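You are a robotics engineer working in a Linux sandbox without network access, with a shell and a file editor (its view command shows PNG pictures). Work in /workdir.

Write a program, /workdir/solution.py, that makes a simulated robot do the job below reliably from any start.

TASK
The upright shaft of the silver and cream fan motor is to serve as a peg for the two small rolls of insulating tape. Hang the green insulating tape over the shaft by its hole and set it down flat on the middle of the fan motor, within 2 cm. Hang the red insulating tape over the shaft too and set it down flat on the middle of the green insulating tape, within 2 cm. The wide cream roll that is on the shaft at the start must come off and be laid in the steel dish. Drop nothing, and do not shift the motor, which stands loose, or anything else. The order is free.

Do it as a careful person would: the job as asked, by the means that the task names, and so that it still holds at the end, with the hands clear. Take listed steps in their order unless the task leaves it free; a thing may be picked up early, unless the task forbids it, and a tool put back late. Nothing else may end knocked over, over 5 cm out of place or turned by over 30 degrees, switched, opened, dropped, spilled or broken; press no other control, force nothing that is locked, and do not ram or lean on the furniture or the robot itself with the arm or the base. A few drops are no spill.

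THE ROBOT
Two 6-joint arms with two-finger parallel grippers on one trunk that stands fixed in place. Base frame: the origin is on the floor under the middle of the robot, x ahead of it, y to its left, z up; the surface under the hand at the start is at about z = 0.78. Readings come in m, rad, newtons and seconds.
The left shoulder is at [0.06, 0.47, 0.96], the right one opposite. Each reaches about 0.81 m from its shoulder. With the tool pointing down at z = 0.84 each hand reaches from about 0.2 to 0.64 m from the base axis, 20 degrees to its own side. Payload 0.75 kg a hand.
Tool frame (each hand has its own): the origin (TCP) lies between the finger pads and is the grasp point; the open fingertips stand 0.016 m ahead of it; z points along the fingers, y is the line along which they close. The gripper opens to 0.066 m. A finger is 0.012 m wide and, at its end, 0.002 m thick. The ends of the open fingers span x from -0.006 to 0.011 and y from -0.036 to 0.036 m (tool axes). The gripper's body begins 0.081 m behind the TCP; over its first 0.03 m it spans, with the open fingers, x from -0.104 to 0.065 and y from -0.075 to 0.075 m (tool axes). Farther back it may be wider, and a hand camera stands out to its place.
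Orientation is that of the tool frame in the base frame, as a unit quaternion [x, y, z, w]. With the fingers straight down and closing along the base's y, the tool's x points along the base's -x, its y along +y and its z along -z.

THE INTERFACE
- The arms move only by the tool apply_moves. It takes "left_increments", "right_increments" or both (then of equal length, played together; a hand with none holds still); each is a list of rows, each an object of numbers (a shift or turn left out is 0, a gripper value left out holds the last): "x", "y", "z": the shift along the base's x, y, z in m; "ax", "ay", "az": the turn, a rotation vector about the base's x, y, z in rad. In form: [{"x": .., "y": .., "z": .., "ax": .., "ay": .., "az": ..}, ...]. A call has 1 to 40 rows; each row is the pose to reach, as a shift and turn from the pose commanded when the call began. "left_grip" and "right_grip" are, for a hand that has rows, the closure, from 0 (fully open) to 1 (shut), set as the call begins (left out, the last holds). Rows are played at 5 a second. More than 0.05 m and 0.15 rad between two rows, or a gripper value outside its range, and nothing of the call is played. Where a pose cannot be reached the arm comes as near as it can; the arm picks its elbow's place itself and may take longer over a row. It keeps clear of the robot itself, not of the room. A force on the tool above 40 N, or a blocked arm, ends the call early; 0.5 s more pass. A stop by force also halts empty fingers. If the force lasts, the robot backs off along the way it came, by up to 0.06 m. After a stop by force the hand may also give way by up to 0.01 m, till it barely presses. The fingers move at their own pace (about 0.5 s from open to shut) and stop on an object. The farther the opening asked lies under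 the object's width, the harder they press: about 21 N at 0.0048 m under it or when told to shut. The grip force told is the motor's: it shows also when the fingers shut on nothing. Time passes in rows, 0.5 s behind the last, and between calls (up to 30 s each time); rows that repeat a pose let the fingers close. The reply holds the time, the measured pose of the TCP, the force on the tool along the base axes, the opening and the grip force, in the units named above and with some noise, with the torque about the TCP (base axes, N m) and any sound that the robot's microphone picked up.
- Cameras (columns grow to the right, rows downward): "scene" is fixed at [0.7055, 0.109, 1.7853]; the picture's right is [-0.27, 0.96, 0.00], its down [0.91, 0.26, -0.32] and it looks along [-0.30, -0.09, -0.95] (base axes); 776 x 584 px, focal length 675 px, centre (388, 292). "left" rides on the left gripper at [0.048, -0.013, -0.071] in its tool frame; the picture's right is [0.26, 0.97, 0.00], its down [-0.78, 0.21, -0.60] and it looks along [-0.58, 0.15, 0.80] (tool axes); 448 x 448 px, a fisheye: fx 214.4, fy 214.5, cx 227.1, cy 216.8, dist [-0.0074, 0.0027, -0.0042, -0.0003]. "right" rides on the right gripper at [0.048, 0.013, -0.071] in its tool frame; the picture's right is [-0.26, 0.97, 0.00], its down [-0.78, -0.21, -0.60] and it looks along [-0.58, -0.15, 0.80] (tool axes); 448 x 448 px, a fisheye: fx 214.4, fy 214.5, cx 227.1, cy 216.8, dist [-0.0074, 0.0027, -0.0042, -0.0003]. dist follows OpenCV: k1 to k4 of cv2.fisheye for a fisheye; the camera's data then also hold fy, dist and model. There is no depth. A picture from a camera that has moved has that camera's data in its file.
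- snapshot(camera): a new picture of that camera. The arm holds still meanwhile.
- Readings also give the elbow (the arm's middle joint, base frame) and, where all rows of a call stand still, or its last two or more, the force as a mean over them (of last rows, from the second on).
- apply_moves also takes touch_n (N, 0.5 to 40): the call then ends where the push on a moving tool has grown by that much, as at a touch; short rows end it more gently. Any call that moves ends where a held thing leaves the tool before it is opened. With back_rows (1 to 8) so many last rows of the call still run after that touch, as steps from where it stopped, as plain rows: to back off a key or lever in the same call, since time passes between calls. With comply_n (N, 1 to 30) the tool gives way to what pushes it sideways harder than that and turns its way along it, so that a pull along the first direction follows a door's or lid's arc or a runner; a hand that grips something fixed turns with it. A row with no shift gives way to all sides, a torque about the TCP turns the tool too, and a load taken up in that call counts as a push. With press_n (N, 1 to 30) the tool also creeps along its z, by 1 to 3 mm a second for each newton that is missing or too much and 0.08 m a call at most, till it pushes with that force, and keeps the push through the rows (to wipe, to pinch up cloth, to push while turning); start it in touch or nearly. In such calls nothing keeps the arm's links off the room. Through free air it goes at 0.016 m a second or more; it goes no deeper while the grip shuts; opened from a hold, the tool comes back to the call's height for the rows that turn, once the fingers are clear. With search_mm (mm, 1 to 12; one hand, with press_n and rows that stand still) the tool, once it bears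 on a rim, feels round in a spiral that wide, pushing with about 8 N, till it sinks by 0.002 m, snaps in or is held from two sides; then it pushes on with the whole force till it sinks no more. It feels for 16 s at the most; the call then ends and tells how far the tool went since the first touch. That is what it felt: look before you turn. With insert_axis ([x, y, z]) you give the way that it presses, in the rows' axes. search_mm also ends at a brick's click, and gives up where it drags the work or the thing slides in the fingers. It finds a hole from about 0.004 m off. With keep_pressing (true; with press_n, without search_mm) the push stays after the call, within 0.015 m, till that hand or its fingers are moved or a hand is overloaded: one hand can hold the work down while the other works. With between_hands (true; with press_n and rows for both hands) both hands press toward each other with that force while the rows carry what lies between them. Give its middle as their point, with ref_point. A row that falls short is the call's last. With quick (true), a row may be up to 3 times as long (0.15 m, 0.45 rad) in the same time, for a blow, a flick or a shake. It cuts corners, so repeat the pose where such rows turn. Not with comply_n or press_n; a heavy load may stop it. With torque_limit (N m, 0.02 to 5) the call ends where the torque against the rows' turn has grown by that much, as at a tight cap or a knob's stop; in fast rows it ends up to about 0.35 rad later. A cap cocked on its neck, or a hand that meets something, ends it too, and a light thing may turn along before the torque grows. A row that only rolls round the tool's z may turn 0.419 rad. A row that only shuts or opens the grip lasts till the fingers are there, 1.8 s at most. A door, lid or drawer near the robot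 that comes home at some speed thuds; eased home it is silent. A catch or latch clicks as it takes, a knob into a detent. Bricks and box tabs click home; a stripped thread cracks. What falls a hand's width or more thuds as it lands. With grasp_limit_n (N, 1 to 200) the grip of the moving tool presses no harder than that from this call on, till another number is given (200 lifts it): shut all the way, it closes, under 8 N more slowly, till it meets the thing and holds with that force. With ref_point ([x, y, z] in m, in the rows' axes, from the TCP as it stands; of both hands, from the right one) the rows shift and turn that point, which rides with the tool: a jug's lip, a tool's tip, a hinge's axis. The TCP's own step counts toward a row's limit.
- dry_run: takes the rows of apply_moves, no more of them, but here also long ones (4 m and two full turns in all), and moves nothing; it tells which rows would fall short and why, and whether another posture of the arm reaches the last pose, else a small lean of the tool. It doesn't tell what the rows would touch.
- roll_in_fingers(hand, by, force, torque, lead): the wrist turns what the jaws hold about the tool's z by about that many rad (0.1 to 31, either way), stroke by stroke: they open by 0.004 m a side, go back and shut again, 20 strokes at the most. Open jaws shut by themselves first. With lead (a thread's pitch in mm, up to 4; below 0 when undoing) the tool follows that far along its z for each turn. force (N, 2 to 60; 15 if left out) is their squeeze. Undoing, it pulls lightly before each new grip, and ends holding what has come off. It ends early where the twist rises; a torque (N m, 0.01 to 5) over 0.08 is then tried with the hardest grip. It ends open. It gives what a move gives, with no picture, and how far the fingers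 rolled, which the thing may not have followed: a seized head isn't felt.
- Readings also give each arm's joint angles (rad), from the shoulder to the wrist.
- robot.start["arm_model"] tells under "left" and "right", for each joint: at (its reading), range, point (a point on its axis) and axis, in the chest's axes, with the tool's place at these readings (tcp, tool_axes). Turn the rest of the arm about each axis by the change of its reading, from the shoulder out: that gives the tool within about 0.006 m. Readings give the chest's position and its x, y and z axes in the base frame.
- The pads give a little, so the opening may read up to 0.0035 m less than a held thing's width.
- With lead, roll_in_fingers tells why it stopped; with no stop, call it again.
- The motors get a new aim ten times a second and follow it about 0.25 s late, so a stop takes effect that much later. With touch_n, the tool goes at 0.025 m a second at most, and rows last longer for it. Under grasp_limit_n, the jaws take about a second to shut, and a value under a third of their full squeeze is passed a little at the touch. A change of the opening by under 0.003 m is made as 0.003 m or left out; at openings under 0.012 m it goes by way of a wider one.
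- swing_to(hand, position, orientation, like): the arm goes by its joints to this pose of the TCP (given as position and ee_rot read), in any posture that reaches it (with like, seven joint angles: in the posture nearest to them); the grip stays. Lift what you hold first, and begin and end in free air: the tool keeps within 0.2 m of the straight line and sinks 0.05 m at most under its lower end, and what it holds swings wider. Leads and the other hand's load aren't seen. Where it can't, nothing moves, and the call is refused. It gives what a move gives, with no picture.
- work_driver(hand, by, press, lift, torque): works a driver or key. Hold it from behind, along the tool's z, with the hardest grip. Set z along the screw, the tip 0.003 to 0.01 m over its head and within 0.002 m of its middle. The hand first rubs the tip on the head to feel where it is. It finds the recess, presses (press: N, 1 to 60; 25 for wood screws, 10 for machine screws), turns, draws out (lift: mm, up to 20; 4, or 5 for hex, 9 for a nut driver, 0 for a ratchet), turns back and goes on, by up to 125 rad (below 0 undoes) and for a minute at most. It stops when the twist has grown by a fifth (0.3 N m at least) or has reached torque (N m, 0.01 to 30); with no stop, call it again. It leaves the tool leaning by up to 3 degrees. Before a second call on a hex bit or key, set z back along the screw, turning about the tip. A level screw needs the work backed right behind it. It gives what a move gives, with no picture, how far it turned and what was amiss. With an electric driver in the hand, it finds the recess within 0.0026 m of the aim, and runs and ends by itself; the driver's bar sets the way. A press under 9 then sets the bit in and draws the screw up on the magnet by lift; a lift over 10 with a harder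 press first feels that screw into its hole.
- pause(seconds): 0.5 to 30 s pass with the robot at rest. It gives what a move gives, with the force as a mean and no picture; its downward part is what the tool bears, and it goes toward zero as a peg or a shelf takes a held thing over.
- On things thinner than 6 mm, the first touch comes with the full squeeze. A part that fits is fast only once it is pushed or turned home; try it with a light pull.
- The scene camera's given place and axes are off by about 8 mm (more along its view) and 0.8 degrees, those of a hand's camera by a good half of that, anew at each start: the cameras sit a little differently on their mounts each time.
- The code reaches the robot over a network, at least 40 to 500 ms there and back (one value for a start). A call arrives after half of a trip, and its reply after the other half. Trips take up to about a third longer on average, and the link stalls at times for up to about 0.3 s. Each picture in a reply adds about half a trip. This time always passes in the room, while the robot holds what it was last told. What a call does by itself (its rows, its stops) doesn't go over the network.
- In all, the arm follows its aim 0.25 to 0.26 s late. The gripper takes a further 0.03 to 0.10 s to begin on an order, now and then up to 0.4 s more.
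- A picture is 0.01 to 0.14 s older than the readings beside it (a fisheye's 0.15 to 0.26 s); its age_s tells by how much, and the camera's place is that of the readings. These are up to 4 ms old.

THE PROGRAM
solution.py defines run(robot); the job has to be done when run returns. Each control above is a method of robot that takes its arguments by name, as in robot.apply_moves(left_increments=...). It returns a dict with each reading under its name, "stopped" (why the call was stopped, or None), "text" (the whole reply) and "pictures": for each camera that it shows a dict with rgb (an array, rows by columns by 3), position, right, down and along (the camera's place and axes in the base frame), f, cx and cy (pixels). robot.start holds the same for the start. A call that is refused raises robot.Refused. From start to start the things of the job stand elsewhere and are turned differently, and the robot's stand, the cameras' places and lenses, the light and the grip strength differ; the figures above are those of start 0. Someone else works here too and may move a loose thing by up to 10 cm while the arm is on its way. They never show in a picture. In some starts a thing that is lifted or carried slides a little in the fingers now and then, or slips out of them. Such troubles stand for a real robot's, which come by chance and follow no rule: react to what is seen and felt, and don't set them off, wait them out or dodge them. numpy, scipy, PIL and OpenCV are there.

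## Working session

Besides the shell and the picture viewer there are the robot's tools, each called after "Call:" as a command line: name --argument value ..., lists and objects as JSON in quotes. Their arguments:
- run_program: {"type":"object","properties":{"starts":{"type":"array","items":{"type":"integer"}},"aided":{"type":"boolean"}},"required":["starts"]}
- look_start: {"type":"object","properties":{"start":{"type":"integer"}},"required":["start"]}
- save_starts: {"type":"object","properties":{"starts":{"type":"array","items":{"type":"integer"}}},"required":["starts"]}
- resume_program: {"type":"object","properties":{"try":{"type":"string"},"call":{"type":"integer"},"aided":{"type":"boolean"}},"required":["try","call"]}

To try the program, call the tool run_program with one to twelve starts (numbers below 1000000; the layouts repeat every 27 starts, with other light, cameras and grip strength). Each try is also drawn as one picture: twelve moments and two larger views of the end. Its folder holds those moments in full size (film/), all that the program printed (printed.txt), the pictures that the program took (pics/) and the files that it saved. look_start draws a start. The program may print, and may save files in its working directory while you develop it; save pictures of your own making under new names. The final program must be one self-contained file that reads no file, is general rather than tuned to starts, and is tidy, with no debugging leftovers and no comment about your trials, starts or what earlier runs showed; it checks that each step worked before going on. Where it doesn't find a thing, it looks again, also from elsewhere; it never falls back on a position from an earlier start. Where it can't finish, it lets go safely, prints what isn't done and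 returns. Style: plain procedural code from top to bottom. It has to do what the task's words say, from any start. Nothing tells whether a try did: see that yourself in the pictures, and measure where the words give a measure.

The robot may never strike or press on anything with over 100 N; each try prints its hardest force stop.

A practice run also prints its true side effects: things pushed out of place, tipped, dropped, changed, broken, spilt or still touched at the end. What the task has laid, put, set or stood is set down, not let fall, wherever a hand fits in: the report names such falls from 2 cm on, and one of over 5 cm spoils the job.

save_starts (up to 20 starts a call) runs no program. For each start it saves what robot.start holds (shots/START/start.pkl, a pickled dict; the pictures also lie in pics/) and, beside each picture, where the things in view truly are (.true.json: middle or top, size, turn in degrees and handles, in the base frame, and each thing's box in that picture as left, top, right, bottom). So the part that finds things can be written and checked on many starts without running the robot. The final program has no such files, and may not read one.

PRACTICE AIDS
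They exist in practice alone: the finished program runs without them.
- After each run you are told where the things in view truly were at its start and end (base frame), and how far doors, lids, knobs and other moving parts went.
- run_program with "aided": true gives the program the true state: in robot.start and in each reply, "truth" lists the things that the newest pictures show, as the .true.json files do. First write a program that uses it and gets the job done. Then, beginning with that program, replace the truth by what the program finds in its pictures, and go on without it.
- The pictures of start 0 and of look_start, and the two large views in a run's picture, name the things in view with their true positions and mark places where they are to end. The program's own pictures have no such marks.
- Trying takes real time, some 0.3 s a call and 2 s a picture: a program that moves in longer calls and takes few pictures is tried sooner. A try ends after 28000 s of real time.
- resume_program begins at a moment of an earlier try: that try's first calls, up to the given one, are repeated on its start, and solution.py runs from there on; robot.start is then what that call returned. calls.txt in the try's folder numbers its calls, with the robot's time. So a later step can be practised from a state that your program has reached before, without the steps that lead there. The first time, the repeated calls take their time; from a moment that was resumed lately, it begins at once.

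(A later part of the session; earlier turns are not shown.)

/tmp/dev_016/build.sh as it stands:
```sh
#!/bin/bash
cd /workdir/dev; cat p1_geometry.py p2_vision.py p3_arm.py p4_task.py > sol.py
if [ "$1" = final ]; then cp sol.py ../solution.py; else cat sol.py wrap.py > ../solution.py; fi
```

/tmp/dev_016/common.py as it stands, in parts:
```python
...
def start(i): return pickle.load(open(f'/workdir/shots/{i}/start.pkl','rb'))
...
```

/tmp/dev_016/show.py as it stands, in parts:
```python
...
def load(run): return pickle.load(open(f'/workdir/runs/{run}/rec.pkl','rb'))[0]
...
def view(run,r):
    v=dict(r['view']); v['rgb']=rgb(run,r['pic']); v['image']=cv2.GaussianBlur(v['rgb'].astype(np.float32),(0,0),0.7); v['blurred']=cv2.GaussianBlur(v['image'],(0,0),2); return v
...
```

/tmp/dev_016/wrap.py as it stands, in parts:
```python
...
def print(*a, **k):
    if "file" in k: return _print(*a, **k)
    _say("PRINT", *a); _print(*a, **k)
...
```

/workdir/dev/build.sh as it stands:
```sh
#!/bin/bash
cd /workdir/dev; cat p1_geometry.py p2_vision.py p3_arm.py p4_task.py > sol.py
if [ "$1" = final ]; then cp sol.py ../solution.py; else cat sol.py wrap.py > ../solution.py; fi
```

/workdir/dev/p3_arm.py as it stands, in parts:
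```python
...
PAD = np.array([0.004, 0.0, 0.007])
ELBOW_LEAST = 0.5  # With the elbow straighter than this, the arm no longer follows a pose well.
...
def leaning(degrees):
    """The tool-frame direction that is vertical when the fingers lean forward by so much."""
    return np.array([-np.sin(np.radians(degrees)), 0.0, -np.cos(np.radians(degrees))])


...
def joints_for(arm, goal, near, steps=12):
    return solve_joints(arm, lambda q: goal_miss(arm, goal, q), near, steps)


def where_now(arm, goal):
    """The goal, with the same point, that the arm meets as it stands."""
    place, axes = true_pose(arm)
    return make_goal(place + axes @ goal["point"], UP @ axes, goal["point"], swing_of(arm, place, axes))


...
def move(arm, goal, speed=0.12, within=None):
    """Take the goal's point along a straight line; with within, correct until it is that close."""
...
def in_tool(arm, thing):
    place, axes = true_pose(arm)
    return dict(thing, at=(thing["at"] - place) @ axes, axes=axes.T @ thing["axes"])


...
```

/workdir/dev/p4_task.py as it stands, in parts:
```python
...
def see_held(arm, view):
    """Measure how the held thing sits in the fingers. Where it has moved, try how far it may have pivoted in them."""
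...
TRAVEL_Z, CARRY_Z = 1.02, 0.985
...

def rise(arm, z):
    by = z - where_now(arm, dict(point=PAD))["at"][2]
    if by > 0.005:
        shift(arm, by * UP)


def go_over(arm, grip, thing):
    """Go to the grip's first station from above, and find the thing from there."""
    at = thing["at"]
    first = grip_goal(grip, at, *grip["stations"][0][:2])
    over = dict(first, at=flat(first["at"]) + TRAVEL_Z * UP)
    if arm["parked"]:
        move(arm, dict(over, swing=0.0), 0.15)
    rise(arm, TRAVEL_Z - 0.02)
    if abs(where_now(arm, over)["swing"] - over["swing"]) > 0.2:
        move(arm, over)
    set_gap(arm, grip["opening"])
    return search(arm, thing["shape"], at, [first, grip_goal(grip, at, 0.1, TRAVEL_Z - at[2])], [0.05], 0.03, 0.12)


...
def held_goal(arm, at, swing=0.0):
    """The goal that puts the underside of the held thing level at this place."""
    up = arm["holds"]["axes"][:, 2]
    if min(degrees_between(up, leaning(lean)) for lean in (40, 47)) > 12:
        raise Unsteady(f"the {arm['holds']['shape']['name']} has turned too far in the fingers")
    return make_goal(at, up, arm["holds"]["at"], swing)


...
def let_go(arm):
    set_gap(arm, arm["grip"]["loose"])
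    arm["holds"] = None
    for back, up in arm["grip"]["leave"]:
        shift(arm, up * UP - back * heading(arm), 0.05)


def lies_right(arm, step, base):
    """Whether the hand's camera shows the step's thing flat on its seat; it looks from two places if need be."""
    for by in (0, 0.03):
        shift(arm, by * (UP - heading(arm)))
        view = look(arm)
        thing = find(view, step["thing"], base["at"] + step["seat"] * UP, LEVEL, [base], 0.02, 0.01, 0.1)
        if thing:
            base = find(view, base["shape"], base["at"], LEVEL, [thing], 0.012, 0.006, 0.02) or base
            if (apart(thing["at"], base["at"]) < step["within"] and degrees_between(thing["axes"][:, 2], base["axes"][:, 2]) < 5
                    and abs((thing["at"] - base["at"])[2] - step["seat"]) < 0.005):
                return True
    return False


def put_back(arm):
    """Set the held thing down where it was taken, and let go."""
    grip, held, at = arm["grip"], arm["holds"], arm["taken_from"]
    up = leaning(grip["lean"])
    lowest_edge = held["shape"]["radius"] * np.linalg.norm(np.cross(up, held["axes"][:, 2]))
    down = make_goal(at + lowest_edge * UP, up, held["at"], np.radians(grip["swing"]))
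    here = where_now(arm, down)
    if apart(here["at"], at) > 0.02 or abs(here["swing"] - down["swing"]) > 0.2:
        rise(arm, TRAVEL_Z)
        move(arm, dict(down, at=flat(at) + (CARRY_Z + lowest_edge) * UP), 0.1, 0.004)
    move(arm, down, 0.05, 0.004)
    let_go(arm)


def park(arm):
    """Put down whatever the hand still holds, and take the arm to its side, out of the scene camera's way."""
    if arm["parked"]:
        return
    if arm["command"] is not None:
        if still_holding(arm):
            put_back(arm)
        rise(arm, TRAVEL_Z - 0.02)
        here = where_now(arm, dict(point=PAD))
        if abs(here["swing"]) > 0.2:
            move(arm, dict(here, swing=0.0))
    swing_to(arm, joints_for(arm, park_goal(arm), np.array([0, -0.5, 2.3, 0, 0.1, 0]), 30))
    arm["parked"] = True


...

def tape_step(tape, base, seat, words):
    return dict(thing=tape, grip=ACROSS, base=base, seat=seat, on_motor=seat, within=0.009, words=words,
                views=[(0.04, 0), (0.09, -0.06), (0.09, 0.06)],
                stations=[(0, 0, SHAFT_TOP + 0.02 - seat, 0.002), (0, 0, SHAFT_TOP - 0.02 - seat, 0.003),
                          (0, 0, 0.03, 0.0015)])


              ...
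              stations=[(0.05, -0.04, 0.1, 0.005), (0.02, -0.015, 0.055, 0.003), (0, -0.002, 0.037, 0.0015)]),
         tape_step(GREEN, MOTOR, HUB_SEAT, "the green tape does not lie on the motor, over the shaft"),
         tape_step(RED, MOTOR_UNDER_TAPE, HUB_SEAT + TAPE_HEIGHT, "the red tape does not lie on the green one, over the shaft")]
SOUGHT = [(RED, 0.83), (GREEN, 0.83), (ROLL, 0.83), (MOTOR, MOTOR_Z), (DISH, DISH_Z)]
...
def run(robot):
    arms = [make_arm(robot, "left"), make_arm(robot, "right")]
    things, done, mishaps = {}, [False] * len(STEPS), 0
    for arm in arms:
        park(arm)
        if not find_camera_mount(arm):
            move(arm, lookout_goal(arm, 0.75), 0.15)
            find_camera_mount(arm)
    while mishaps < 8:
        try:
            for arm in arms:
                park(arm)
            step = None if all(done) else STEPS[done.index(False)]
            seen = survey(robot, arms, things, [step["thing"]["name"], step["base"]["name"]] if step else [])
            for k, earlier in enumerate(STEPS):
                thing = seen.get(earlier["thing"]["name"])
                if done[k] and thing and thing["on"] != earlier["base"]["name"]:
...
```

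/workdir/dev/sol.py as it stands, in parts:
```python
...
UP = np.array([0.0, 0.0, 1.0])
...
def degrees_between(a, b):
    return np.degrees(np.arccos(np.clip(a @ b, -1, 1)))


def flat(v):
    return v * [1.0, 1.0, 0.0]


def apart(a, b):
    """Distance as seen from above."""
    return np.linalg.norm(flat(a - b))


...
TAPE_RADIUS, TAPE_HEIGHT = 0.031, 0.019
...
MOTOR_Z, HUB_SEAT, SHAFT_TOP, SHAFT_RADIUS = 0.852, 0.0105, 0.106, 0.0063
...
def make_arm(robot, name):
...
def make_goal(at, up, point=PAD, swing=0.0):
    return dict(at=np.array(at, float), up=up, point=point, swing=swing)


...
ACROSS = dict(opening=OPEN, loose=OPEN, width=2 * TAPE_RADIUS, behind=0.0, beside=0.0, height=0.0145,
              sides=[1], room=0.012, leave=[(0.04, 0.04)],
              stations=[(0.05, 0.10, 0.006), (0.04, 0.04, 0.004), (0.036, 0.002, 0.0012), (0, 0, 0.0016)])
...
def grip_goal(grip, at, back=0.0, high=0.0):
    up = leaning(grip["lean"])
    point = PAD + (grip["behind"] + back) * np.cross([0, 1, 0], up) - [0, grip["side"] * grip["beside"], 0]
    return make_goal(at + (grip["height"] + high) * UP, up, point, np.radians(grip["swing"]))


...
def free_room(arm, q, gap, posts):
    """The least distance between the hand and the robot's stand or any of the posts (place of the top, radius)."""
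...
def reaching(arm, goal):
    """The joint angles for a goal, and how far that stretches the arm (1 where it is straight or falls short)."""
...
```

```bash
cd /workdir; python - <<'E'
p='dev/p4_task.py'; s=open(p).read()
old=s[s.index('def rise(arm, z):'):s.index('def go_over')]
new='''def rise(arm, z):
    """Take the fingers straight up to z; where the arm is too short for that, lean them forward on the way."""
    here = where_now(arm, dict(point=PAD))
    if z > here["at"][2] + 0.005:
        goal = dict(here, at=flat(here["at"]) + z * UP)
        move(arm, goal if joints_for(arm, goal, arm["q"])[2] > ELBOW_LEAST + 0.05 else dict(goal, up=leaning(60)), 0.08)


'''
s=s.replace(old,new); open(p,'w').write(s)
E
dev/build.sh; cat > /tmp/rh.py <<'E'
import sys,glob,time; sys.path.insert(0,'/workdir/dev')
import show, sol, numpy as np
from multiprocessing import Pool
SH={'green tape':sol.GREEN,'red tape':sol.RED,'cream roll':sol.ROLL}
def job(run):
    R=show.load(run); out=[]; arm=None; lastpic=-1; prev=None
    pose={}
    sol.true_pose=lambda arm,q=None: pose['t']
    for r in R:
        if 'tool' not in r['view']: arm=None; continue
        a=r['args'][2]
        if not (len(a)==3 and a[2]>=0.2):
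            if r['fit'] and r['name'] in SH: prev=r['fit']['match']
            continue
        if r['pic']==lastpic: continue
        lastpic=r['pic']; pose['t']=r['view']['tool']; p,ax=pose['t']
        if arm is None:
            arm=dict(gap=0.06,grip=dict(width=0.02),holds=sol.in_tool(None,dict(shape=SH[r['name']],at=r['args'][0],axes=r['args'][1],match=prev))); T0=None; line=[]; out.append((run,r['n'],r['name'][0],line))
        t=time.process_time()
        try: f=sol.see_held(arm,show.view(run,r))
        except sol.Trouble: f=None
        t=time.process_time()-t
        T=None if not f else ((f['at']+0.01*f['axes'][:,2]-p)@ax,ax.T@f['axes'][:,2],f['at'][2],f['match'])
        if T0 is None: T0=T
        if not T or not T0: line.append(('none',True,t,0)); continue
        dd=T[0]-T0[0]; up=T0[1]; fw=np.cross(up,[0,1,0]); piv=np.degrees(np.cross(T0[1],T[1])[1])
        line.append(('#%d:%.2f(%.0f,%.0f,%.0fd)'%(r['n'],T[3],-dd@up*1000,dd@fw*1000,piv),np.linalg.norm(dd)>0.0025 or abs(piv)>3.5,t,T[3]))
    return out
if __name__=='__main__':
    runs=[d.split('/')[-1] for p in sys.argv[1:] for d in sorted(glob.glob(f'/workdir/runs/{p}*'))]
    O=sum(Pool(2).map(job,runs,1),[])
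    for run,n,k,line in O:
        if any(l[1] for l in line): print(run,k,' '.join(l[0] for l in line[1:]))
    t=np.array([l[2] for o in O for l in o[3]]); print(len(t),'thorough',(t>0.3).mean(),'max cpu',t.max(), 'match',np.percentile([l[3] for o in O for l in o[3] if l[3]],[0,1,5,50]))
E
time python /tmp/rh.py 016 017 | cut -c1-230
```

```text
016_start16 c #13:0.77(-0,0,0d) #14:0.81(1,-1,-4d) #15:0.90(1,-1,-4d) #17:0.84(1,-1,-4d) #19:0.81(1,-1,-4d) #21:0.78(1,-1,-4d) #23:0.88(1,-2,-4d) #24:0.83(1,-1,-4d)
016_start16 g #39:0.86(-0,-0,-0d) #40:0.92(3,0,-5d) #41:0.88(3,0,-5d) #42:0.76(3,0,-4d) #44:0.75(3,0,-4d) #46:0.75(3,1,-4d) #48:0.77(3,0,-4d) #50:0.69(3,0,-4d) #52:0.68(3,0,-4d) #53:0.68(3,0,-4d)
016_start21 g #37:0.71(0,-1,0d) #38:0.70(0,-0,0d) #39:0.67(0,0,0d) #40:0.67(0,-0,0d) #42:0.67(0,-0,0d) #44:0.65(0,-0,0d) #46:0.69(2,-0,3d) #48:0.64(2,-2,3d) #50:0.65(2,-1,3d) #51:0.62(2,-2,3d)
016_start21 r #67:0.79(0,1,1d) #68:0.72(3,-0,5d) #69:0.83(1,-1,2d) #71:0.87(0,-0,1d) #73:0.86(0,0,1d) #75:0.79(0,1,0d) #77:0.79(0,0,1d) #79:0.78(0,0,1d) #81:0.78(0,1,1d) #82:0.76(1,0,1d)
016_start24 g #37:0.77(0,-0,-0d) #38:0.75(0,0,-1d) #39:0.71(1,1,-4d) #40:0.75(3,-0,-7d) #42:0.76(3,-0,-7d) #44:0.74(3,-0,-7d) #46:0.66(3,-0,-6d) #48:0.66(3,-0,-7d) #49:0.63(6,-1,-5d)
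016_start24 r #64:0.79(-0,0,0d) #65:0.78(12,0,0d) #66:0.78(12,-0,0d) #68:0.78(12,-0,0d) #70:0.75(12,-0,0d) #72:0.65(12,-1,0d) #74:0.67(12,-1,0d) #75:0.67(12,-1,0d)
016_start5 r #76:0.86(-0,0,9d) #77:0.96(-0,-0,9d) #78:0.83(-0,1,9d) #79:0.87(-0,0,9d) #81:0.88(-0,0,9d) #83:0.85(-0,0,9d) #85:0.77(-0,1,9d) #87:0.76(-0,1,9d) #89:0.76(-0,1,9d) #90:0.84(-0,1,9d)
016_start7 r #66:0.87(-0,0,-0d) #67:0.81(14,0,-4d)
017_start19 r #64:0.75(-0,-0,-0d) #65:0.73(2,1,-7d) #66:0.73(2,1,-7d) #68:0.70(2,1,-7d) #70:0.72(2,1,-7d) #72:0.68(2,1,-7d) #74:0.61(2,1,-7d) #76:0.59(2,1,-7d) #77:0.62(2,1,-7d)
017_start23 r #72:0.80(-0,0,0d) #73:0.85(-0,0,0d) #74:0.82(0,-0,0d) #76:0.78(0,0,4d) #78:0.80(0,0,4d) #79:0.85(0,-0,1d) #82:0.76(0,0,1d) #84:0.80(0,0,1d) #86:0.72(0,-0,1d) #88:0.77(0,0,1d) #89:0.82(0,0,1d) #91:0.76(0,0,0d)
017_start32 c #12:0.77(1,-1,-4d)
017_start32 g #75:0.86(13,-0,-0d)
017_start32 g #87:0.85(-0,-0,-0d) #88:0.83(-0,-0,-0d) #89:0.79(0,0,0d) #90:0.77(1,4,-1d) #92:0.79(1,4,-1d) #94:0.77(1,4,-1d) #96:0.70(1,4,-1d) #98:0.68(1,4,-1d) #99:0.64(1,4,-0d)
017_start34 c #29:0.70(-0,1,3d) #30:0.81(-0,1,3d) #31:0.79(-0,1,3d) #33:0.73(-0,1,3d) #35:0.75(0,1,3d) #37:0.70(9,0,2d) #39:0.75(9,0,2d) #41:0.71(9,0,2d) #43:0.91(9,0,2d) #44:0.83(9,0,2d)
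017_start34 r #85:0.95(0,0,0d) #86:0.90(0,-0,0d) #87:0.93(0,-0,0d) #89:0.92(1,1,-3d) #91:0.83(-3,0,30d) #93:0.89(-3,0,30d) #95:0.88(-3,0,30d)
017_start5 g #37:0.87(-0,0,-1d) #38:0.83(4,1,-8d) #39:0.75(6,0,-11d) #41:0.78(8,-4,-45d) #43:0.86(8,-4,-46d) #45:0.97(8,-4,-47d)
712 thorough 0.13202247191011235 max cpu 2.1778536919999993 match [0.55169559 0.61283661 0.65759021 0.78815538]
real	1m21.227s
user	2m33.998s
sys	0m3.996s
```

```bash
cd /workdir; awk '$1>=14 && $1<=52' runs/017_start32/log.txt | cut -c1-200 | grep -v "move l" | head -50
```

```text
  14   19.9   #9 find cream roll m0.92 at [499.7  49.4 852. ] tilt [ 0.1 -0.2] sd [0.2 0.2 0.2 0.2 0.2] d [ 0.3 -0.8 -0.1] tool [ 20.5 -49.   50. ]
  14   19.9      offsets [-0.  -0.1 -0.5  0.1  0.4  0.1] -> [500.6  48.7 852. ] [ 0.1 -0.1]
  18   23.7   #10 find cream roll m0.81 at [500.1  49.1 852.2] tilt [ 0.2 -0.2] sd [0.2 0.2 0.1 0.2 0.2] d [-0.5  0.4  0.2] tool [  8.9 -49.8  26.2]
  18   23.7      offsets [-0.   0.2 -0.8  0.1  0.4  0.2] -> [501.3  48.2 852.1] [ 0.1 -0.1]
  19   25.8 gap 0 -> 0.0181
  20   25.8   truth [('masking', (0.497, 0.057, 0.864), 4)]
  20   25.8   #11 find cream roll m0.74 at [498.5  54.4 851.8] tilt [-1.9  3.7] sd [0.1 0.1 0.1 0.4 0.8] d [-2.3  6.   0.2] tool [ 13.1 -47.   23.6]
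  22   27.4   truth [('masking', (0.496, 0.056, 0.897), 4)]
  22   27.4   #12 find cream roll m0.77 at [498.4  54.8 885.2] tilt [-3.7  1.7] sd [0.1 0.1 0.1 0.8 0.4] d [ 1.7 -1.  -1.4] tool [ 12.2 -46.6  25.8]
  22   27.4 PRINT Starting the step afresh, because the cream roll has turned too far in the fingers.
  24   31.6 gap 0.024 -> 0.0238
  29   38.3   truth [('masking', (0.496, 0.053, 0.864), 3)]
  29   38.3   #13 find red tape m0.91 at [563.6 -99.5 778.9] tilt [ 0.  -0.3] sd [0.5 2.4 7.1 0.9 1. ] d [113.6 -99.5 -51.1] tool 
  29   38.3   #14 find green tape m0.93 at [ 448.2 -245.1  789.8] tilt [0.1 0.3] sd [1.2 3.6 7.8 0.9 1. ] d [  -1.8 -245.1  -40.2] tool 
  29   38.3   #15 find cream roll m0.87 at [516.3  47.1 868.4] tilt [-0.1  0.3] sd [0.7 1.2 4.3 1.  1. ] d [66.3 47.1 38.4] tool 
  29   38.3   #16 find fan motor m0.88 at [518.   38.1 846. ] tilt [0.4 0.1] sd [0.7 1.3 6.1 0.8 0.5] d [68.  38.1 -6. ] tool 
  29   38.3   #17 find steel dish m0.83 at [657.7 332.1 804.8] tilt [0.2 0.2] sd [0.5 0.4 3.4 0.9 0.9] d [207.7 332.1  22.8] tool 
  29   38.3 GRIP left {'lean': 36, 'swing': 0, 'side': 1} cpu 0.1
  31   47.7 gap 0.036 -> 0.0358
  33   48.9   #18 find cream roll m0.83 at [498.3  51.1 851.8] tilt [-2.6  1.6] sd [0.3 0.4 0.5 0.5 0.5] d [-16.4   7.6  -0.2] tool [ 35.  -52.7 153.7]
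  33   48.9      offsets [-0.1 -1.1 -0.5  0.3  4.1  0.4] -> [482.8  62.6 852.2] [-0.3  0.2]
  34   48.9   #19 find red tape m0.88 at [525.5 -68.9 778.1] tilt [0.1 0.5] sd [2.  4.3 3.7 1.6 1.5] d [-38.1  30.2  -1.9] tool [ -21.1 -128.4  279.1]
  34   48.9   #20 find fan motor m0.87 at [487.5  59.  852.3] tilt [ 1.1 -0.5] sd [0.4 0.4 0.7 0.9 0.8] d [-31.1  19.6   0.3] tool [ 29.8 -52.7 156.7]
  36   51.0   #21 find cream roll m0.87 at [486.8  59.8 853.2] tilt [-0.1 -0. ] sd [0.2 0.3 0.3 0.2 0.3] d [ 4.  -2.7  1. ] tool [ 22.5 -51.2  96.3]
  36   51.0      offsets [-0.1 -1.  -0.6  0.4  4.1  0.4] -> [487.2  59.9 852.1] [-0. -0.]
  40   54.7   #22 find cream roll m0.91 at [488.1  58.8 853.3] tilt [ 0.3 -0.2] sd [0.2 0.2 0.2 0.2 0.2] d [ 0.9 -1.1  1.3] tool [ 16.9 -50.1  50.8]
  40   54.7      offsets [-0.2 -0.4 -1.2  0.4  3.9  0.4] -> [490.8  57.  852.2] [ 0.2 -0.1]
  43   56.9   #23 find cream roll m0.91 at [491.5  56.7 852.7] tilt [ 0.  -0.1] sd [0.2 0.2 0.2 0.2 0.2] d [ 0.6 -0.4  0.6] tool [ 18.2 -48.7  50.3]
  43   56.9      offsets [-0.2 -0.3 -1.3  0.4  3.9  0.4] -> [491.8  56.4 852.1] [ 0.  -0.1]
  45   58.6   #24 find cream roll m0.78 at [493.1  55.4 852.4] tilt [ 0.  -0.1] sd [0.2 0.2 0.1 0.2 0.2] d [ 1.3 -1.   0.2] tool [  7.7 -47.4  28.2]
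  45   58.6      offsets [-0.2 -0.2 -1.4  0.4  3.9  0.4] -> [493.5  55.1 852.1] [ 0. -0.]
  46   60.4 gap 0 -> 0.0173
  47   60.4   truth [('masking', (0.492, 0.057, 0.864), 6)]
  47   60.4   #25 find cream roll m0.70 at [489.4  58.9 852.4] tilt [-2.1  3.2] sd [0.1 0.1 0.1 0.5 0.7] d [-3.4  3.8  0.7] tool [ 13.9 -46.7  24.6]
  49   62.0   truth [('masking', (0.493, 0.057, 0.899), 2)]
  49   62.0   #26 find cream roll m0.72 at [488.7  60.4 888.4] tilt [-0.  -0.8] sd [0.1 0.1 0.1 0.2 0.3] d [-0.1  0.1  0. ] tool [ 14.  -46.7  24.5]
  50   64.3 STOPPED stopped in row 5 (left hand): the held thing left the tool; the commanded pose is now the measured one
  50   64.3 PRINT Starting the step afresh, because the arm was stopped in row 5 (left hand): the held thing left the tool; the commanded pose is now the measured one.
```

```bash
cd /workdir; cat > /tmp/t2.py <<'E'
import sys,time; sys.path.insert(0,'/workdir/dev')
import common, sol
from sol import *
class R: start=common.start(0)
arm=make_arm(R,'right'); at=np.array([0.45,0.05,MOTOR_Z])
posts=[(at+SHAFT_TOP*UP,SHAFT_RADIUS)]
for lean in range(14,66,4):
    g=dict(ACROSS,side=1,lean=lean,swing=0)
    q,s=reaching(arm,grip_goal(g,at+HUB_SEAT*UP))
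    print(lean,round(s,3),'%.1f'%(free_room(arm,q,0.06,posts)*1000),'%.1f'%(free_room(arm,q,0.06,[(at-0.015*UP,0.079),(at-0.001*UP,0.043)])*1000))
E
python /tmp/t2.py
```

```text
14 1.0 19.5 68.4
18 0.992 -4.1 17.1
22 0.968 -0.5 17.2
26 0.945 3.8 17.3
30 0.922 8.6 17.4
34 0.9 13.7 17.5
38 0.878 19.1 17.6
42 0.858 19.8 17.8
46 0.838 19.8 17.9
50 0.82 19.8 18.1
54 0.803 19.8 18.2
58 0.788 19.8 18.4
62 0.775 19.8 18.6
```

```bash
cd /workdir; python - <<'E'
p='dev/p4_task.py'; s=open(p).read()
s=s.replace('''    if min(degrees_between(up, leaning(lean)) for lean in (40, 47)) > 12:''','''    if degrees_between(up, leaning(max(arm["grip"]["lean"], 44))) > 17:''')
old=s[s.index('def put_back(arm):'):s.index('def park(arm):')]
new='''def put_back(arm):
    """Set the held thing down where it was taken, and let go. If it has pivoted, the ground turns it level again."""
    grip, held, at = arm["grip"], arm["holds"], arm["taken_from"]
    up, held_up = leaning(grip["lean"]), held["axes"][:, 2]
    down = make_goal(at + 0.01 * UP, up, held["at"] + 0.01 * held_up, np.radians(grip["swing"]))
    here = where_now(arm, down)
    if apart(here["at"], at) > 0.02 or abs(here["swing"] - down["swing"]) > 0.2:
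        hanging = 0.01 + held["shape"]["radius"] * np.linalg.norm(np.cross(up, held_up))
        rise(arm, TRAVEL_Z)
        move(arm, dict(down, at=flat(at) + (CARRY_Z + hanging) * UP), 0.1, 0.004)
    move(arm, down, 0.05, 0.004)
    let_go(arm)


'''
s=s.replace(old,new)
s=s.replace('''def tape_step(tape, base, seat, words):
    return dict(thing=tape, grip=ACROSS, base=base, seat=seat, on_motor=seat, within=0.009, words=words,''','''def tape_step(tape, base, seat, within, words):
    return dict(thing=tape, grip=ACROSS, base=base, seat=seat, on_motor=seat, within=within, words=words,''')
s=s.replace('MOTOR, HUB_SEAT, "the','MOTOR, HUB_SEAT, 0.006, "the').replace('HUB_SEAT + TAPE_HEIGHT, "the','HUB_SEAT + TAPE_HEIGHT, 0.012,\n                   "the')
s=s.replace('base["axes"][:, 2]) < 5','base["axes"][:, 2]) < 7').replace('mishaps < 8','mishaps < 12')
open(p,'w').write(s)
E
dev/build.sh; python -m pyflakes dev/sol.py 2>&1 | head; python -c "import solution"; rm -f log.txt
```

```text
python3.13: No module named pyflakes
```

Call:
run_program --starts '[5,23,28,32,34,35,36,39,42,47,48,52]' --aided true

```text
start 5: the program ran to its end; ended at 174 s after 128 calls; force stops 0; side effects: none; picture: runs/018_start5/film.png
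truly, at the start (base frame, m): masking tape middle [0.5, 0.05, 0.864], turned -90.0 degrees; screw dish top [0.639, 0.34, 0.796], turned -88.0 degrees; insulating tape middle [0.426, -0.237, 0.789], turned -163.0 degrees; ceiling fan motor middle [0.5, 0.05, 0.821], turned -90.0 degrees; insulating tape middle [0.543, -0.088, 0.789], turned -118.0 degrees; fan motor shaft middle [0.5, 0.05, 0.911], turned to -0.0 degrees (shut 0.0, open 360.0)
truly, at the end (base frame, m): masking tape middle [0.635, 0.337, 0.808], turned -65.0 degrees; screw dish top [0.639, 0.34, 0.796], turned -88.0 degrees; insulating tape middle [0.501, 0.05, 0.872], turned -145.0 degrees; ceiling fan motor middle [0.5, 0.05, 0.821], turned -90.0 degrees; insulating tape middle [0.502, 0.052, 0.891], turned -133.0 degrees; steel parts dish middle [0.639, 0.34, 0.803], turned -88.0 degrees; test socket switch middle [0.673, -0.723, 0.834], turned to -9.0 degrees (shut -9.0, open 9.0)
truly, parts that move: fan motor shaft turns from 0 (shut) to 360 (open) degrees: -0 at the start, -0 to -0 on the way, -0 at the end; test socket switch turns from -9 (shut) to 9 (open) degrees: -9 at the start, -9 to -9 on the way, -9 at the end; steel terminal screw turns from 0 (shut) to 1080 (open) degrees: 0 at the start, 0 to 0 on the way, 0 at the end; brass terminal screw turns from 0 (shut) to 1080 (open) degrees: 360 at the start, 360 to 360 on the way, 360 at the end; bit case lid turns from 0 (shut) to 165 (open) degrees: -0 at the start, -0 to -0 on the way, -0 at the end; large fibre router front antenna turns from 4 (shut) to 95 (open) degrees: 4.4 at the start, 4.4 to 4.4 on the way, 4.4 at the end; pliers handle turns from 0 (shut) to 32 (open) degrees: 0 at the start, 0 to 0 on the way, 0 at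 the end
Done: the cream roll lies in the dish, the green tape on the motor and the red tape on the green one.

start 23: the program ran to its end; ended at 198 s after 152 calls; force stops 0; side effects: none; picture: runs/018_start23/film.png
truly, at the start (base frame, m): masking tape middle [0.5, 0.0, 0.864], turned -90.0 degrees; screw dish top [0.66, 0.226, 0.796], turned -145.0 degrees; insulating tape middle [0.399, -0.232, 0.789], turned -120.0 degrees; ceiling fan motor middle [0.5, 0.0, 0.821], turned -90.0 degrees; insulating tape middle [0.529, -0.206, 0.789], turned 117.0 degrees; fan motor shaft middle [0.5, 0.0, 0.911], turned to -0.0 degrees (shut 0.0, open 360.0); steel parts dish middle [0.66, 0.226, 0.803], turned -145.0 degrees
truly, at the end (base frame, m): masking tape middle [0.657, 0.226, 0.808], turned -76.0 degrees; screw dish top [0.66, 0.226, 0.796], turned -145.0 degrees; insulating tape middle [0.503, 0.001, 0.872], turned -95.0 degrees; ceiling fan motor middle [0.5, 0.0, 0.821], turned -90.0 degrees; insulating tape middle [0.502, 0.001, 0.891], turned 130.0 degrees
truly, parts that move: fan motor shaft turns from 0 (shut) to 360 (open) degrees: -0 at the start, -0 to -0 on the way, 0 at the end; steel terminal screw turns from 0 (shut) to 1080 (open) degrees: 0 at the start, 0 to 0 on the way, 0 at the end; brass terminal screw turns from 0 (shut) to 1080 (open) degrees: 360 at the start, 360 to 360 on the way, 360 at the end; bit case lid turns from 0 (shut) to 165 (open) degrees: -0 at the start, -0 to -0 on the way, -0 at the end; large fibre router front antenna turns from 4 (shut) to 95 (open) degrees: 4.4 at the start, 4.4 to 4.4 on the way, 4.4 at the end
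Starting the step afresh, because the green tape is no longer where it was.
Done: the cream roll lies in the dish, the green tape on the motor and the red tape on the green one.

start 28: the program ran to its end; ended at 253 s after 160 calls; force stops 0; side effects: none; picture: runs/018_start28/film.png
truly, at the start (base frame, m): masking tape middle [0.45, 0.05, 0.864], turned -90.0 degrees; screw dish top [0.594, 0.331, 0.796], turned -174.0 degrees; insulating tape middle [0.309, -0.15, 0.789], turned 72.0 degrees; ceiling fan motor middle [0.45, 0.05, 0.821], turned -90.0 degrees; insulating tape middle [0.504, -0.106, 0.789], turned -89.0 degrees; fan motor shaft middle [0.45, 0.05, 0.911], turned to -0.0 degrees (shut 0.0, open 360.0); steel parts dish middle [0.594, 0.331, 0.803], turned -174.0 degrees
truly, at the end (base frame, m): masking tape middle [0.595, 0.329, 0.808], turned -66.0 degrees; screw dish top [0.594, 0.331, 0.796], turned -174.0 degrees; insulating tape middle [0.451, 0.051, 0.872], turned 40.0 degrees; ceiling fan motor middle [0.45, 0.05, 0.821], turned -90.0 degrees; insulating tape middle [0.451, 0.052, 0.891], turned -76.0 degrees; steel parts dish middle [0.594, 0.331, 0.803], turned -174.0 degrees; test socket switch middle [0.623, -0.723, 0.834], turned to -9.0 degrees (shut -9.0, open 9.0)
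truly, parts that move: fan motor shaft turns from 0 (shut) to 360 (open) degrees: -0 at the start, -0 to -0 on the way, 0 at the end; test socket switch turns from -9 (shut) to 9 (open) degrees: -9 at the start, -9 to -9 on the way, -9 at the end; steel terminal screw turns from 0 (shut) to 1080 (open) degrees: 0 at the start, 0 to 0 on the way, 0 at the end; brass terminal screw turns from 0 (shut) to 1080 (open) degrees: 360 at the start, 360 to 360 on the way, 360 at the end; bit case lid turns from 0 (shut) to 165 (open) degrees: -0 at the start, -0 to -0 on the way, -0 at the end; large fibre router front antenna turns from 4 (shut) to 95 (open) degrees: 4.4 at the start, 4.4 to 4.4 on the way, 4.4 at the end
Starting the step afresh, because the green tape is no longer where it was.
Done: the cream roll lies in the dish, the green tape on the motor and the red tape on the green one.

start 32: the program ran to its end; ended at 229 s after 177 calls; force stops 0; side effects: none; picture: runs/018_start32/film.png
truly, at the start (base frame, m): masking tape middle [0.5, 0.05, 0.864], turned -90.0 degrees; screw dish top [0.639, 0.34, 0.796], turned -88.0 degrees; insulating tape middle [0.426, -0.237, 0.789], turned -163.0 degrees; ceiling fan motor middle [0.5, 0.05, 0.821], turned -90.0 degrees; insulating tape middle [0.543, -0.088, 0.789], turned -118.0 degrees; fan motor shaft middle [0.5, 0.05, 0.911], turned to -0.0 degrees (shut 0.0, open 360.0)
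truly, at the end (base frame, m): masking tape middle [0.639, 0.339, 0.808], turned -68.0 degrees; screw dish top [0.639, 0.34, 0.796], turned -88.0 degrees; insulating tape middle [0.502, 0.051, 0.872], turned -145.0 degrees; ceiling fan motor middle [0.5, 0.05, 0.821], turned -90.0 degrees; insulating tape middle [0.501, 0.049, 0.891], turned -111.0 degrees; steel parts dish middle [0.639, 0.34, 0.803], turned -88.0 degrees; test socket switch middle [0.673, -0.723, 0.834], turned to -9.0 degrees (shut -9.0, open 9.0)
truly, parts that move: fan motor shaft turns from 0 (shut) to 360 (open) degrees: -0 at the start, -0 to -0 on the way, -0 at the end; test socket switch turns from -9 (shut) to 9 (open) degrees: -9 at the start, -9 to -9 on the way, -9 at the end; steel terminal screw turns from 0 (shut) to 1080 (open) degrees: 0 at the start, 0 to 0 on the way, 0 at the end; brass terminal screw turns from 0 (shut) to 1080 (open) degrees: 360 at the start, 360 to 360 on the way, 360 at the end; bit case lid turns from 0 (shut) to 165 (open) degrees: -0 at the start, -0 to -0 on the way, -0 at the end; large fibre router front antenna turns from 4 (shut) to 95 (open) degrees: 4.4 at the start, 4.4 to 4.4 on the way, 4.4 at the end; pliers handle turns from 0 (shut) to 32 (open) degrees: 0 at the start, 0 to 0 on the way, 0 at the end
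Starting the step afresh, because the red tape has slid to the fingertips.
Done: the cream roll lies in the dish, the green tape on the motor and the red tape on the green one.

start 34: the program ran to its end; ended at 468 s after 345 calls; force stops 0; side effects: none; picture: runs/018_start34/film.png
truly, at the start (base frame, m): masking tape middle [0.45, 0.1, 0.864], turned -90.0 degrees; screw dish top [0.632, 0.413, 0.796], turned -27.0 degrees; insulating tape middle [0.347, -0.116, 0.789], turned -131.0 degrees; ceiling fan motor middle [0.45, 0.1, 0.821], turned -90.0 degrees; insulating tape middle [0.497, -0.082, 0.789], turned 52.0 degrees; fan motor shaft middle [0.45, 0.1, 0.911], turned to -0.0 degrees (shut 0.0, open 360.0)
truly, at the end (base frame, m): masking tape middle [0.629, 0.411, 0.808], turned -135.0 degrees; screw dish top [0.632, 0.413, 0.796], turned -27.0 degrees; insulating tape middle [0.449, 0.104, 0.872], turned -154.0 degrees; ceiling fan motor middle [0.45, 0.101, 0.821], turned -90.0 degrees; insulating tape middle [0.449, 0.103, 0.891], turned 67.0 degrees; test socket switch middle [0.623, -0.673, 0.834], turned to -9.0 degrees (shut -9.0, open 9.0); steel parts dish middle [0.632, 0.413, 0.803], turned -27.0 degrees; router supply switch middle [0.623, -0.735, 0.834], turned to -9.0 degrees (shut -9.0, open 9.0)
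truly, parts that move: fan motor shaft turns from 0 (shut) to 360 (open) degrees: -0 at the start, -0 to -0 on the way, -0 at the end; test socket switch turns from -9 (shut) to 9 (open) degrees: -9 at the start, -9 to -9 on the way, -9 at the end; router supply switch turns from -9 (shut) to 9 (open) degrees: -9 at the start, -9 to -9 on the way, -9 at the end; steel terminal screw turns from 0 (shut) to 1080 (open) degrees: 0 at the start, 0 to 0 on the way, 0 at the end; brass terminal screw turns from 0 (shut) to 1080 (open) degrees: 360 at the start, 360 to 360 on the way, 360 at the end; bit case lid turns from 0 (shut) to 165 (open) degrees: -0 at the start, -0 to -0 on the way, -0 at the end; large fibre router front antenna turns from 4 (shut) to 95 (open) degrees: 4.4 at the start, 4.4 to 4.4 on the way, 4.4 at the end; pliers handle turns from 0 (shut) to 32 (open) degrees: 0 at the start, 0 to 0 on the way, 0 at the end
Starting the step afresh, because the arm was stopped in row 4 (left hand): the held thing left the tool; the commanded pose is now the measured one.
Starting the step afresh, because the arm was stopped in row 5 (left hand): the held thing left the tool; the commanded pose is now the measured one.
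Starting the step afresh, because the cream roll is not seen in the fingers.
Starting the step afresh, because the cream roll is no longer where it was.
Starting the step afresh, because the arm was stopped in row 4 (right hand): the held thing left the tool; the commanded pose is now the measured one.
Starting the step afresh, because the arm was stopped in row 1 (right hand): the held thing left the tool; the commanded pose is now the measured one.
Done: the cream roll lies in the dish, the green tape on the motor and the red tape on the green one.

start 35: the program ran to its end; ended at 206 s after 143 calls; force stops 0; side effects: none; picture: runs/018_start35/film.png
truly, at the start (base frame, m): masking tape middle [0.45, 0.05, 0.864], turned -90.0 degrees; screw dish top [0.593, 0.239, 0.796], turned -76.0 degrees; insulating tape middle [0.375, -0.136, 0.789], turned -57.0 degrees; ceiling fan motor middle [0.45, 0.05, 0.821], turned -90.0 degrees; insulating tape middle [0.485, -0.079, 0.789], turned 86.0 degrees; fan motor shaft middle [0.45, 0.05, 0.911], turned to -0.0 degrees (shut 0.0, open 360.0); steel parts dish middle [0.593, 0.239, 0.803], turned -76.0 degrees
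truly, at the end (base frame, m): masking tape middle [0.591, 0.237, 0.808], turned -79.0 degrees; screw dish top [0.593, 0.239, 0.796], turned -76.0 degrees; insulating tape middle [0.451, 0.051, 0.872], turned -55.0 degrees; ceiling fan motor middle [0.45, 0.05, 0.821], turned -90.0 degrees; insulating tape middle [0.451, 0.05, 0.891], turned 96.0 degrees; test socket switch middle [0.623, -0.723, 0.834], turned to -9.0 degrees (shut -9.0, open 9.0)
truly, parts that move: fan motor shaft turns from 0 (shut) to 360 (open) degrees: -0 at the start, -0 to -0 on the way, 0 at the end; test socket switch turns from -9 (shut) to 9 (open) degrees: -9 at the start, -9 to -9 on the way, -9 at the end; steel terminal screw turns from 0 (shut) to 1080 (open) degrees: 0 at the start, 0 to 0 on the way, 0 at the end; brass terminal screw turns from 0 (shut) to 1080 (open) degrees: 360 at the start, 360 to 360 on the way, 360 at the end; bit case lid turns from 0 (shut) to 165 (open) degrees: -0 at the start, -0 to -0 on the way, -0 at the end; iron thermostat dial turns from 0 (shut) to 240 (open) degrees: 0 at the start, 0 to 0 on the way, 0 at the end; large fibre router front antenna turns from 4 (shut) to 95 (open) degrees: 4.4 at the start, 4.4 to 4.4 on the way, 4.4 at the end; pliers handle turns from 0 (shut) to 32 (open) degrees: 0 at the start, 0 to 0 on the way, 0 at the end
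Starting the step afresh, because the green tape is no longer where it was.
Done: the cream roll lies in the dish, the green tape on the motor and the red tape on the green one.

start 36: the program ran to its end; ended at 209 s after 137 calls; force stops 0; side effects: none; picture: runs/018_start36/film.png
truly, at the start (base frame, m): masking tape middle [0.45, 0.05, 0.864], turned -90.0 degrees; screw dish top [0.628, 0.303, 0.796], turned -62.0 degrees; insulating tape middle [0.341, -0.175, 0.789], turned -83.0 degrees; ceiling fan motor middle [0.45, 0.05, 0.821], turned -90.0 degrees; insulating tape middle [0.505, -0.095, 0.789], turned -14.0 degrees; fan motor shaft middle [0.45, 0.05, 0.911], turned to -0.0 degrees (shut 0.0, open 360.0)
truly, at the end (base frame, m): masking tape middle [0.628, 0.302, 0.808], turned -70.0 degrees; screw dish top [0.628, 0.303, 0.796], turned -62.0 degrees; insulating tape middle [0.451, 0.052, 0.872], turned -132.0 degrees; ceiling fan motor middle [0.45, 0.05, 0.821], turned -90.0 degrees; insulating tape middle [0.452, 0.052, 0.891], turned -1.0 degrees; test socket switch middle [0.623, -0.723, 0.834], turned to -9.0 degrees (shut -9.0, open 9.0); steel parts dish middle [0.628, 0.303, 0.803], turned -62.0 degrees
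truly, parts that move: fan motor shaft turns from 0 (shut) to 360 (open) degrees: -0 at the start, -0 to -0 on the way, 0 at the end; test socket switch turns from -9 (shut) to 9 (open) degrees: -9 at the start, -9 to -9 on the way, -9 at the end; steel terminal screw turns from 0 (shut) to 1080 (open) degrees: 0 at the start, 0 to 0 on the way, 0 at the end; brass terminal screw turns from 0 (shut) to 1080 (open) degrees: 360 at the start, 360 to 360 on the way, 360 at the end; bit case lid turns from 0 (shut) to 165 (open) degrees: -0 at the start, -0 to -0 on the way, -0 at the end; large fibre router front antenna turns from 4 (shut) to 95 (open) degrees: 4.4 at the start, 4.4 to 4.4 on the way, 4.4 at the end; pliers handle turns from 0 (shut) to 32 (open) degrees: 0 at the start, 0 to 0 on the way, 0 at the end
Done: the cream roll lies in the dish, the green tape on the motor and the red tape on the green one.

start 39: the program ran to its end; ended at 227 s after 146 calls; force stops 0; side effects: none; picture: runs/018_start39/film.png
truly, at the start (base frame, m): masking tape middle [0.4, 0.05, 0.864], turned -90.0 degrees; screw dish top [0.602, 0.337, 0.796], turned -2.0 degrees; insulating tape middle [0.265, -0.228, 0.789], turned -112.0 degrees; ceiling fan motor middle [0.4, 0.05, 0.821], turned -90.0 degrees; insulating tape middle [0.422, -0.159, 0.789], turned 60.0 degrees; fan motor shaft middle [0.4, 0.05, 0.911], turned to -0.0 degrees (shut 0.0, open 360.0)
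truly, at the end (base frame, m): masking tape middle [0.601, 0.336, 0.808], turned -65.0 degrees; screw dish top [0.602, 0.337, 0.796], turned -2.0 degrees; insulating tape middle [0.401, 0.052, 0.872], turned 155.0 degrees; ceiling fan motor middle [0.4, 0.05, 0.821], turned -90.0 degrees; insulating tape middle [0.403, 0.053, 0.891], turned 76.0 degrees; test socket switch middle [0.573, -0.723, 0.834], turned to -9.0 degrees (shut -9.0, open 9.0); steel parts dish middle [0.602, 0.337, 0.803], turned -2.0 degrees; router supply switch middle [0.573, -0.785, 0.834], turned to -9.0 degrees (shut -9.0, open 9.0)
truly, parts that move: fan motor shaft turns from 0 (shut) to 360 (open) degrees: -0 at the start, -0 to -0 on the way, -0 at the end; test socket switch turns from -9 (shut) to 9 (open) degrees: -9 at the start, -9 to -9 on the way, -9 at the end; router supply switch turns from -9 (shut) to 9 (open) degrees: -9 at the start, -9 to -9 on the way, -9 at the end; brass terminal screw turns from 0 (shut) to 1080 (open) degrees: 360 at the start, 360 to 360 on the way, 360 at the end; bit case lid turns from 0 (shut) to 165 (open) degrees: -0 at the start, -0 to -0 on the way, -0 at the end; large fibre router front antenna turns from 4 (shut) to 95 (open) degrees: 4.4 at the start, 4.4 to 4.4 on the way, 4.4 at the end; pliers handle turns from 0 (shut) to 32 (open) degrees: 0 at the start, 0 to 0 on the way, 0 at the end
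Done: the cream roll lies in the dish, the green tape on the motor and the red tape on the green one.

start 42: the program ran to its end; ended at 196 s after 144 calls; force stops 0; side effects: none; picture: runs/018_start42/film.png
truly, at the start (base frame, m): masking tape middle [0.5, 0.05, 0.864], turned -90.0 degrees; screw dish top [0.636, 0.229, 0.796], turned 89.0 degrees; insulating tape middle [0.382, -0.186, 0.789], turned 65.0 degrees; ceiling fan motor middle [0.5, 0.05, 0.821], turned -90.0 degrees; insulating tape middle [0.556, -0.123, 0.789], turned 83.0 degrees; fan motor shaft middle [0.5, 0.05, 0.911], turned to -0.0 degrees (shut 0.0, open 360.0); steel parts dish middle [0.636, 0.229, 0.803], turned 89.0 degrees
truly, at the end (base frame, m): masking tape middle [0.635, 0.227, 0.808], turned -77.0 degrees; screw dish top [0.636, 0.229, 0.796], turned 89.0 degrees; insulating tape middle [0.501, 0.05, 0.872], turned 48.0 degrees; ceiling fan motor middle [0.5, 0.05, 0.821], turned -90.0 degrees; insulating tape middle [0.503, 0.053, 0.891], turned 98.0 degrees; test socket switch middle [0.673, -0.723, 0.834], turned to -9.0 degrees (shut -9.0, open 9.0)
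truly, parts that move: fan motor shaft turns from 0 (shut) to 360 (open) degrees: -0 at the start, -0 to -0 on the way, -0 at the end; test socket switch turns from -9 (shut) to 9 (open) degrees: -9 at the start, -9 to -9 on the way, -9 at the end; steel terminal screw turns from 0 (shut) to 1080 (open) degrees: 0 at the start, 0 to 0 on the way, 0 at the end; brass terminal screw turns from 0 (shut) to 1080 (open) degrees: 360 at the start, 360 to 360 on the way, 360 at the end; bit case lid turns from 0 (shut) to 165 (open) degrees: -0 at the start, -0 to -0 on the way, -0 at the end; iron thermostat dial turns from 0 (shut) to 240 (open) degrees: 0 at the start, 0 to 0 on the way, 0 at the end; pliers handle turns from 0 (shut) to 32 (open) degrees: 0 at the start, 0 to 0 on the way, 0 at the end
Done: the cream roll lies in the dish, the green tape on the motor and the red tape on the green one.

start 47: the program ran to its end; ended at 175 s after 136 calls; force stops 0; side effects: none; picture: runs/018_start47/film.png
truly, at the start (base frame, m): masking tape middle [0.5, 0.1, 0.864], turned -90.0 degrees; screw dish top [0.64, 0.37, 0.796], turned -173.0 degrees; insulating tape middle [0.445, -0.117, 0.789], turned -81.0 degrees; ceiling fan motor middle [0.5, 0.1, 0.821], turned -90.0 degrees; insulating tape middle [0.535, -0.061, 0.789], turned 10.0 degrees; fan motor shaft middle [0.5, 0.1, 0.911], turned to -0.0 degrees (shut 0.0, open 360.0); steel parts dish middle [0.64, 0.37, 0.803], turned -173.0 degrees
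truly, at the end (base frame, m): masking tape middle [0.638, 0.37, 0.808], turned -67.0 degrees; screw dish top [0.64, 0.371, 0.796], turned -173.0 degrees; insulating tape middle [0.5, 0.102, 0.872], turned -71.0 degrees; ceiling fan motor middle [0.5, 0.1, 0.821], turned -90.0 degrees; insulating tape middle [0.501, 0.102, 0.891], turned 21.0 degrees; steel parts dish middle [0.64, 0.371, 0.803], turned -173.0 degrees; test socket switch middle [0.673, -0.673, 0.834], turned to -9.0 degrees (shut -9.0, open 9.0); router supply switch middle [0.673, -0.735, 0.834], turned to -9.0 degrees (shut -9.0, open 9.0)
truly, parts that move: fan motor shaft turns from 0 (shut) to 360 (open) degrees: -0 at the start, -0 to -0 on the way, 0 at the end; test socket switch turns from -9 (shut) to 9 (open) degrees: -9 at the start, -9 to -9 on the way, -9 at the end; router supply switch turns from -9 (shut) to 9 (open) degrees: -9 at the start, -9 to -9 on the way, -9 at the end; steel terminal screw turns from 0 (shut) to 1080 (open) degrees: 0 at the start, 0 to 0 on the way, 0 at the end; bit case lid turns from 0 (shut) to 165 (open) degrees: -0 at the start, -0 to -0 on the way, -0 at the end; large fibre router front antenna turns from 4 (shut) to 95 (open) degrees: 4.4 at the start, 4.4 to 4.4 on the way, 4.4 at the end; pliers handle turns from 0 (shut) to 32 (open) degrees: 0 at the start, 0 to 0 on the way, 0 at the end
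Done: the cream roll lies in the dish, the green tape on the motor and the red tape on the green one.

start 48: the program ran to its end; ended at 218 s after 147 calls; force stops 0; side effects: none; picture: runs/018_start48/film.png
truly, at the start (base frame, m): masking tape middle [0.45, 0.1, 0.864], turned -90.0 degrees; screw dish top [0.588, 0.4, 0.796], turned 97.0 degrees; insulating tape middle [0.383, -0.186, 0.789], turned 85.0 degrees; ceiling fan motor middle [0.45, 0.1, 0.821], turned -90.0 degrees; insulating tape middle [0.488, -0.051, 0.789], turned -178.0 degrees; fan motor shaft middle [0.45, 0.1, 0.911], turned to -0.0 degrees (shut 0.0, open 360.0)
truly, at the end (base frame, m): masking tape middle [0.587, 0.397, 0.808], turned -65.0 degrees; screw dish top [0.588, 0.4, 0.796], turned 97.0 degrees; insulating tape middle [0.45, 0.101, 0.872], turned 75.0 degrees; ceiling fan motor middle [0.45, 0.1, 0.821], turned -90.0 degrees; insulating tape middle [0.452, 0.101, 0.891], turned -167.0 degrees; steel parts dish middle [0.588, 0.4, 0.803], turned 97.0 degrees; test socket switch middle [0.623, -0.673, 0.834], turned to -9.0 degrees (shut -9.0, open 9.0); router supply switch middle [0.623, -0.735, 0.834], turned to -9.0 degrees (shut -9.0, open 9.0); fan motor shaft middle [0.45, 0.1, 0.911], turned to 0.0 degrees (shut 0.0, open 360.0)
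truly, parts that move: fan motor shaft turns from 0 (shut) to 360 (open) degrees: -0 at the start, -0 to -0 on the way, 0 at the end; test socket switch turns from -9 (shut) to 9 (open) degrees: -9 at the start, -9 to -9 on the way, -9 at the end; router supply switch turns from -9 (shut) to 9 (open) degrees: -9 at the start, -9 to -9 on the way, -9 at the end; steel terminal screw turns from 0 (shut) to 1080 (open) degrees: 0 at the start, 0 to 0 on the way, 0 at the end; brass terminal screw turns from 0 (shut) to 1080 (open) degrees: 360 at the start, 360 to 360 on the way, 360 at the end; bit case lid turns from 0 (shut) to 165 (open) degrees: -0 at the start, -0 to -0 on the way, -0 at the end; pliers handle turns from 0 (shut) to 32 (open) degrees: 0 at the start, 0 to 0 on the way, 0 at the end
Done: the cream roll lies in the dish, the green tape on the motor and the red tape on the green one.

start 52: the program ran to its end; ended at 158 s after 125 calls; force stops 0; side effects: none; picture: runs/018_start52/film.png
truly, at the start (base frame, m): masking tape middle [0.5, 0.1, 0.864], turned -90.0 degrees; screw dish top [0.668, 0.324, 0.796], turned -22.0 degrees; insulating tape middle [0.441, -0.127, 0.789], turned -39.0 degrees; ceiling fan motor middle [0.5, 0.1, 0.821], turned -90.0 degrees; insulating tape middle [0.542, -0.047, 0.789], turned -80.0 degrees; fan motor shaft middle [0.5, 0.1, 0.911], turned to -0.0 degrees (shut 0.0, open 360.0)
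truly, at the end (base frame, m): masking tape middle [0.665, 0.324, 0.808], turned -74.0 degrees; screw dish top [0.667, 0.324, 0.796], turned -23.0 degrees; insulating tape middle [0.502, 0.1, 0.872], turned -29.0 degrees; ceiling fan motor middle [0.5, 0.1, 0.821], turned -90.0 degrees; insulating tape middle [0.503, 0.1, 0.891], turned -70.0 degrees; test socket switch middle [0.673, -0.673, 0.834], turned to -9.0 degrees (shut -9.0, open 9.0); steel parts dish middle [0.667, 0.324, 0.803], turned -23.0 degrees; router supply switch middle [0.673, -0.735, 0.834], turned to -9.0 degrees (shut -9.0, open 9.0)
truly, parts that move: fan motor shaft turns from 0 (shut) to 360 (open) degrees: -0 at the start, -0 to -0 on the way, 0 at the end; test socket switch turns from -9 (shut) to 9 (open) degrees: -9 at the start, -9 to -9 on the way, -9 at the end; router supply switch turns from -9 (shut) to 9 (open) degrees: -9 at the start, -9 to -9 on the way, -9 at the end; steel terminal screw turns from 0 (shut) to 1080 (open) degrees: 0 at the start, 0 to 0 on the way, 0 at the end; brass terminal screw turns from 0 (shut) to 1080 (open) degrees: 360 at the start, 360 to 360 on the way, 360 at the end; skirt's neutral contact slides from 0 (shut) to 2 (open) mm: -0 at the start, -0 to -0 on the way, -0 at the end; bit case lid turns from 0 (shut) to 165 (open) degrees: -0 at the start, -0 to -0 on the way, -0 at the end; pliers handle turns from 0 (shut) to 32 (open) degrees: 0 at the start, 0 to 0 on the way, 0 at the end
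Done: the cream roll lies in the dish, the green tape on the motor and the red tape on the green one.
```

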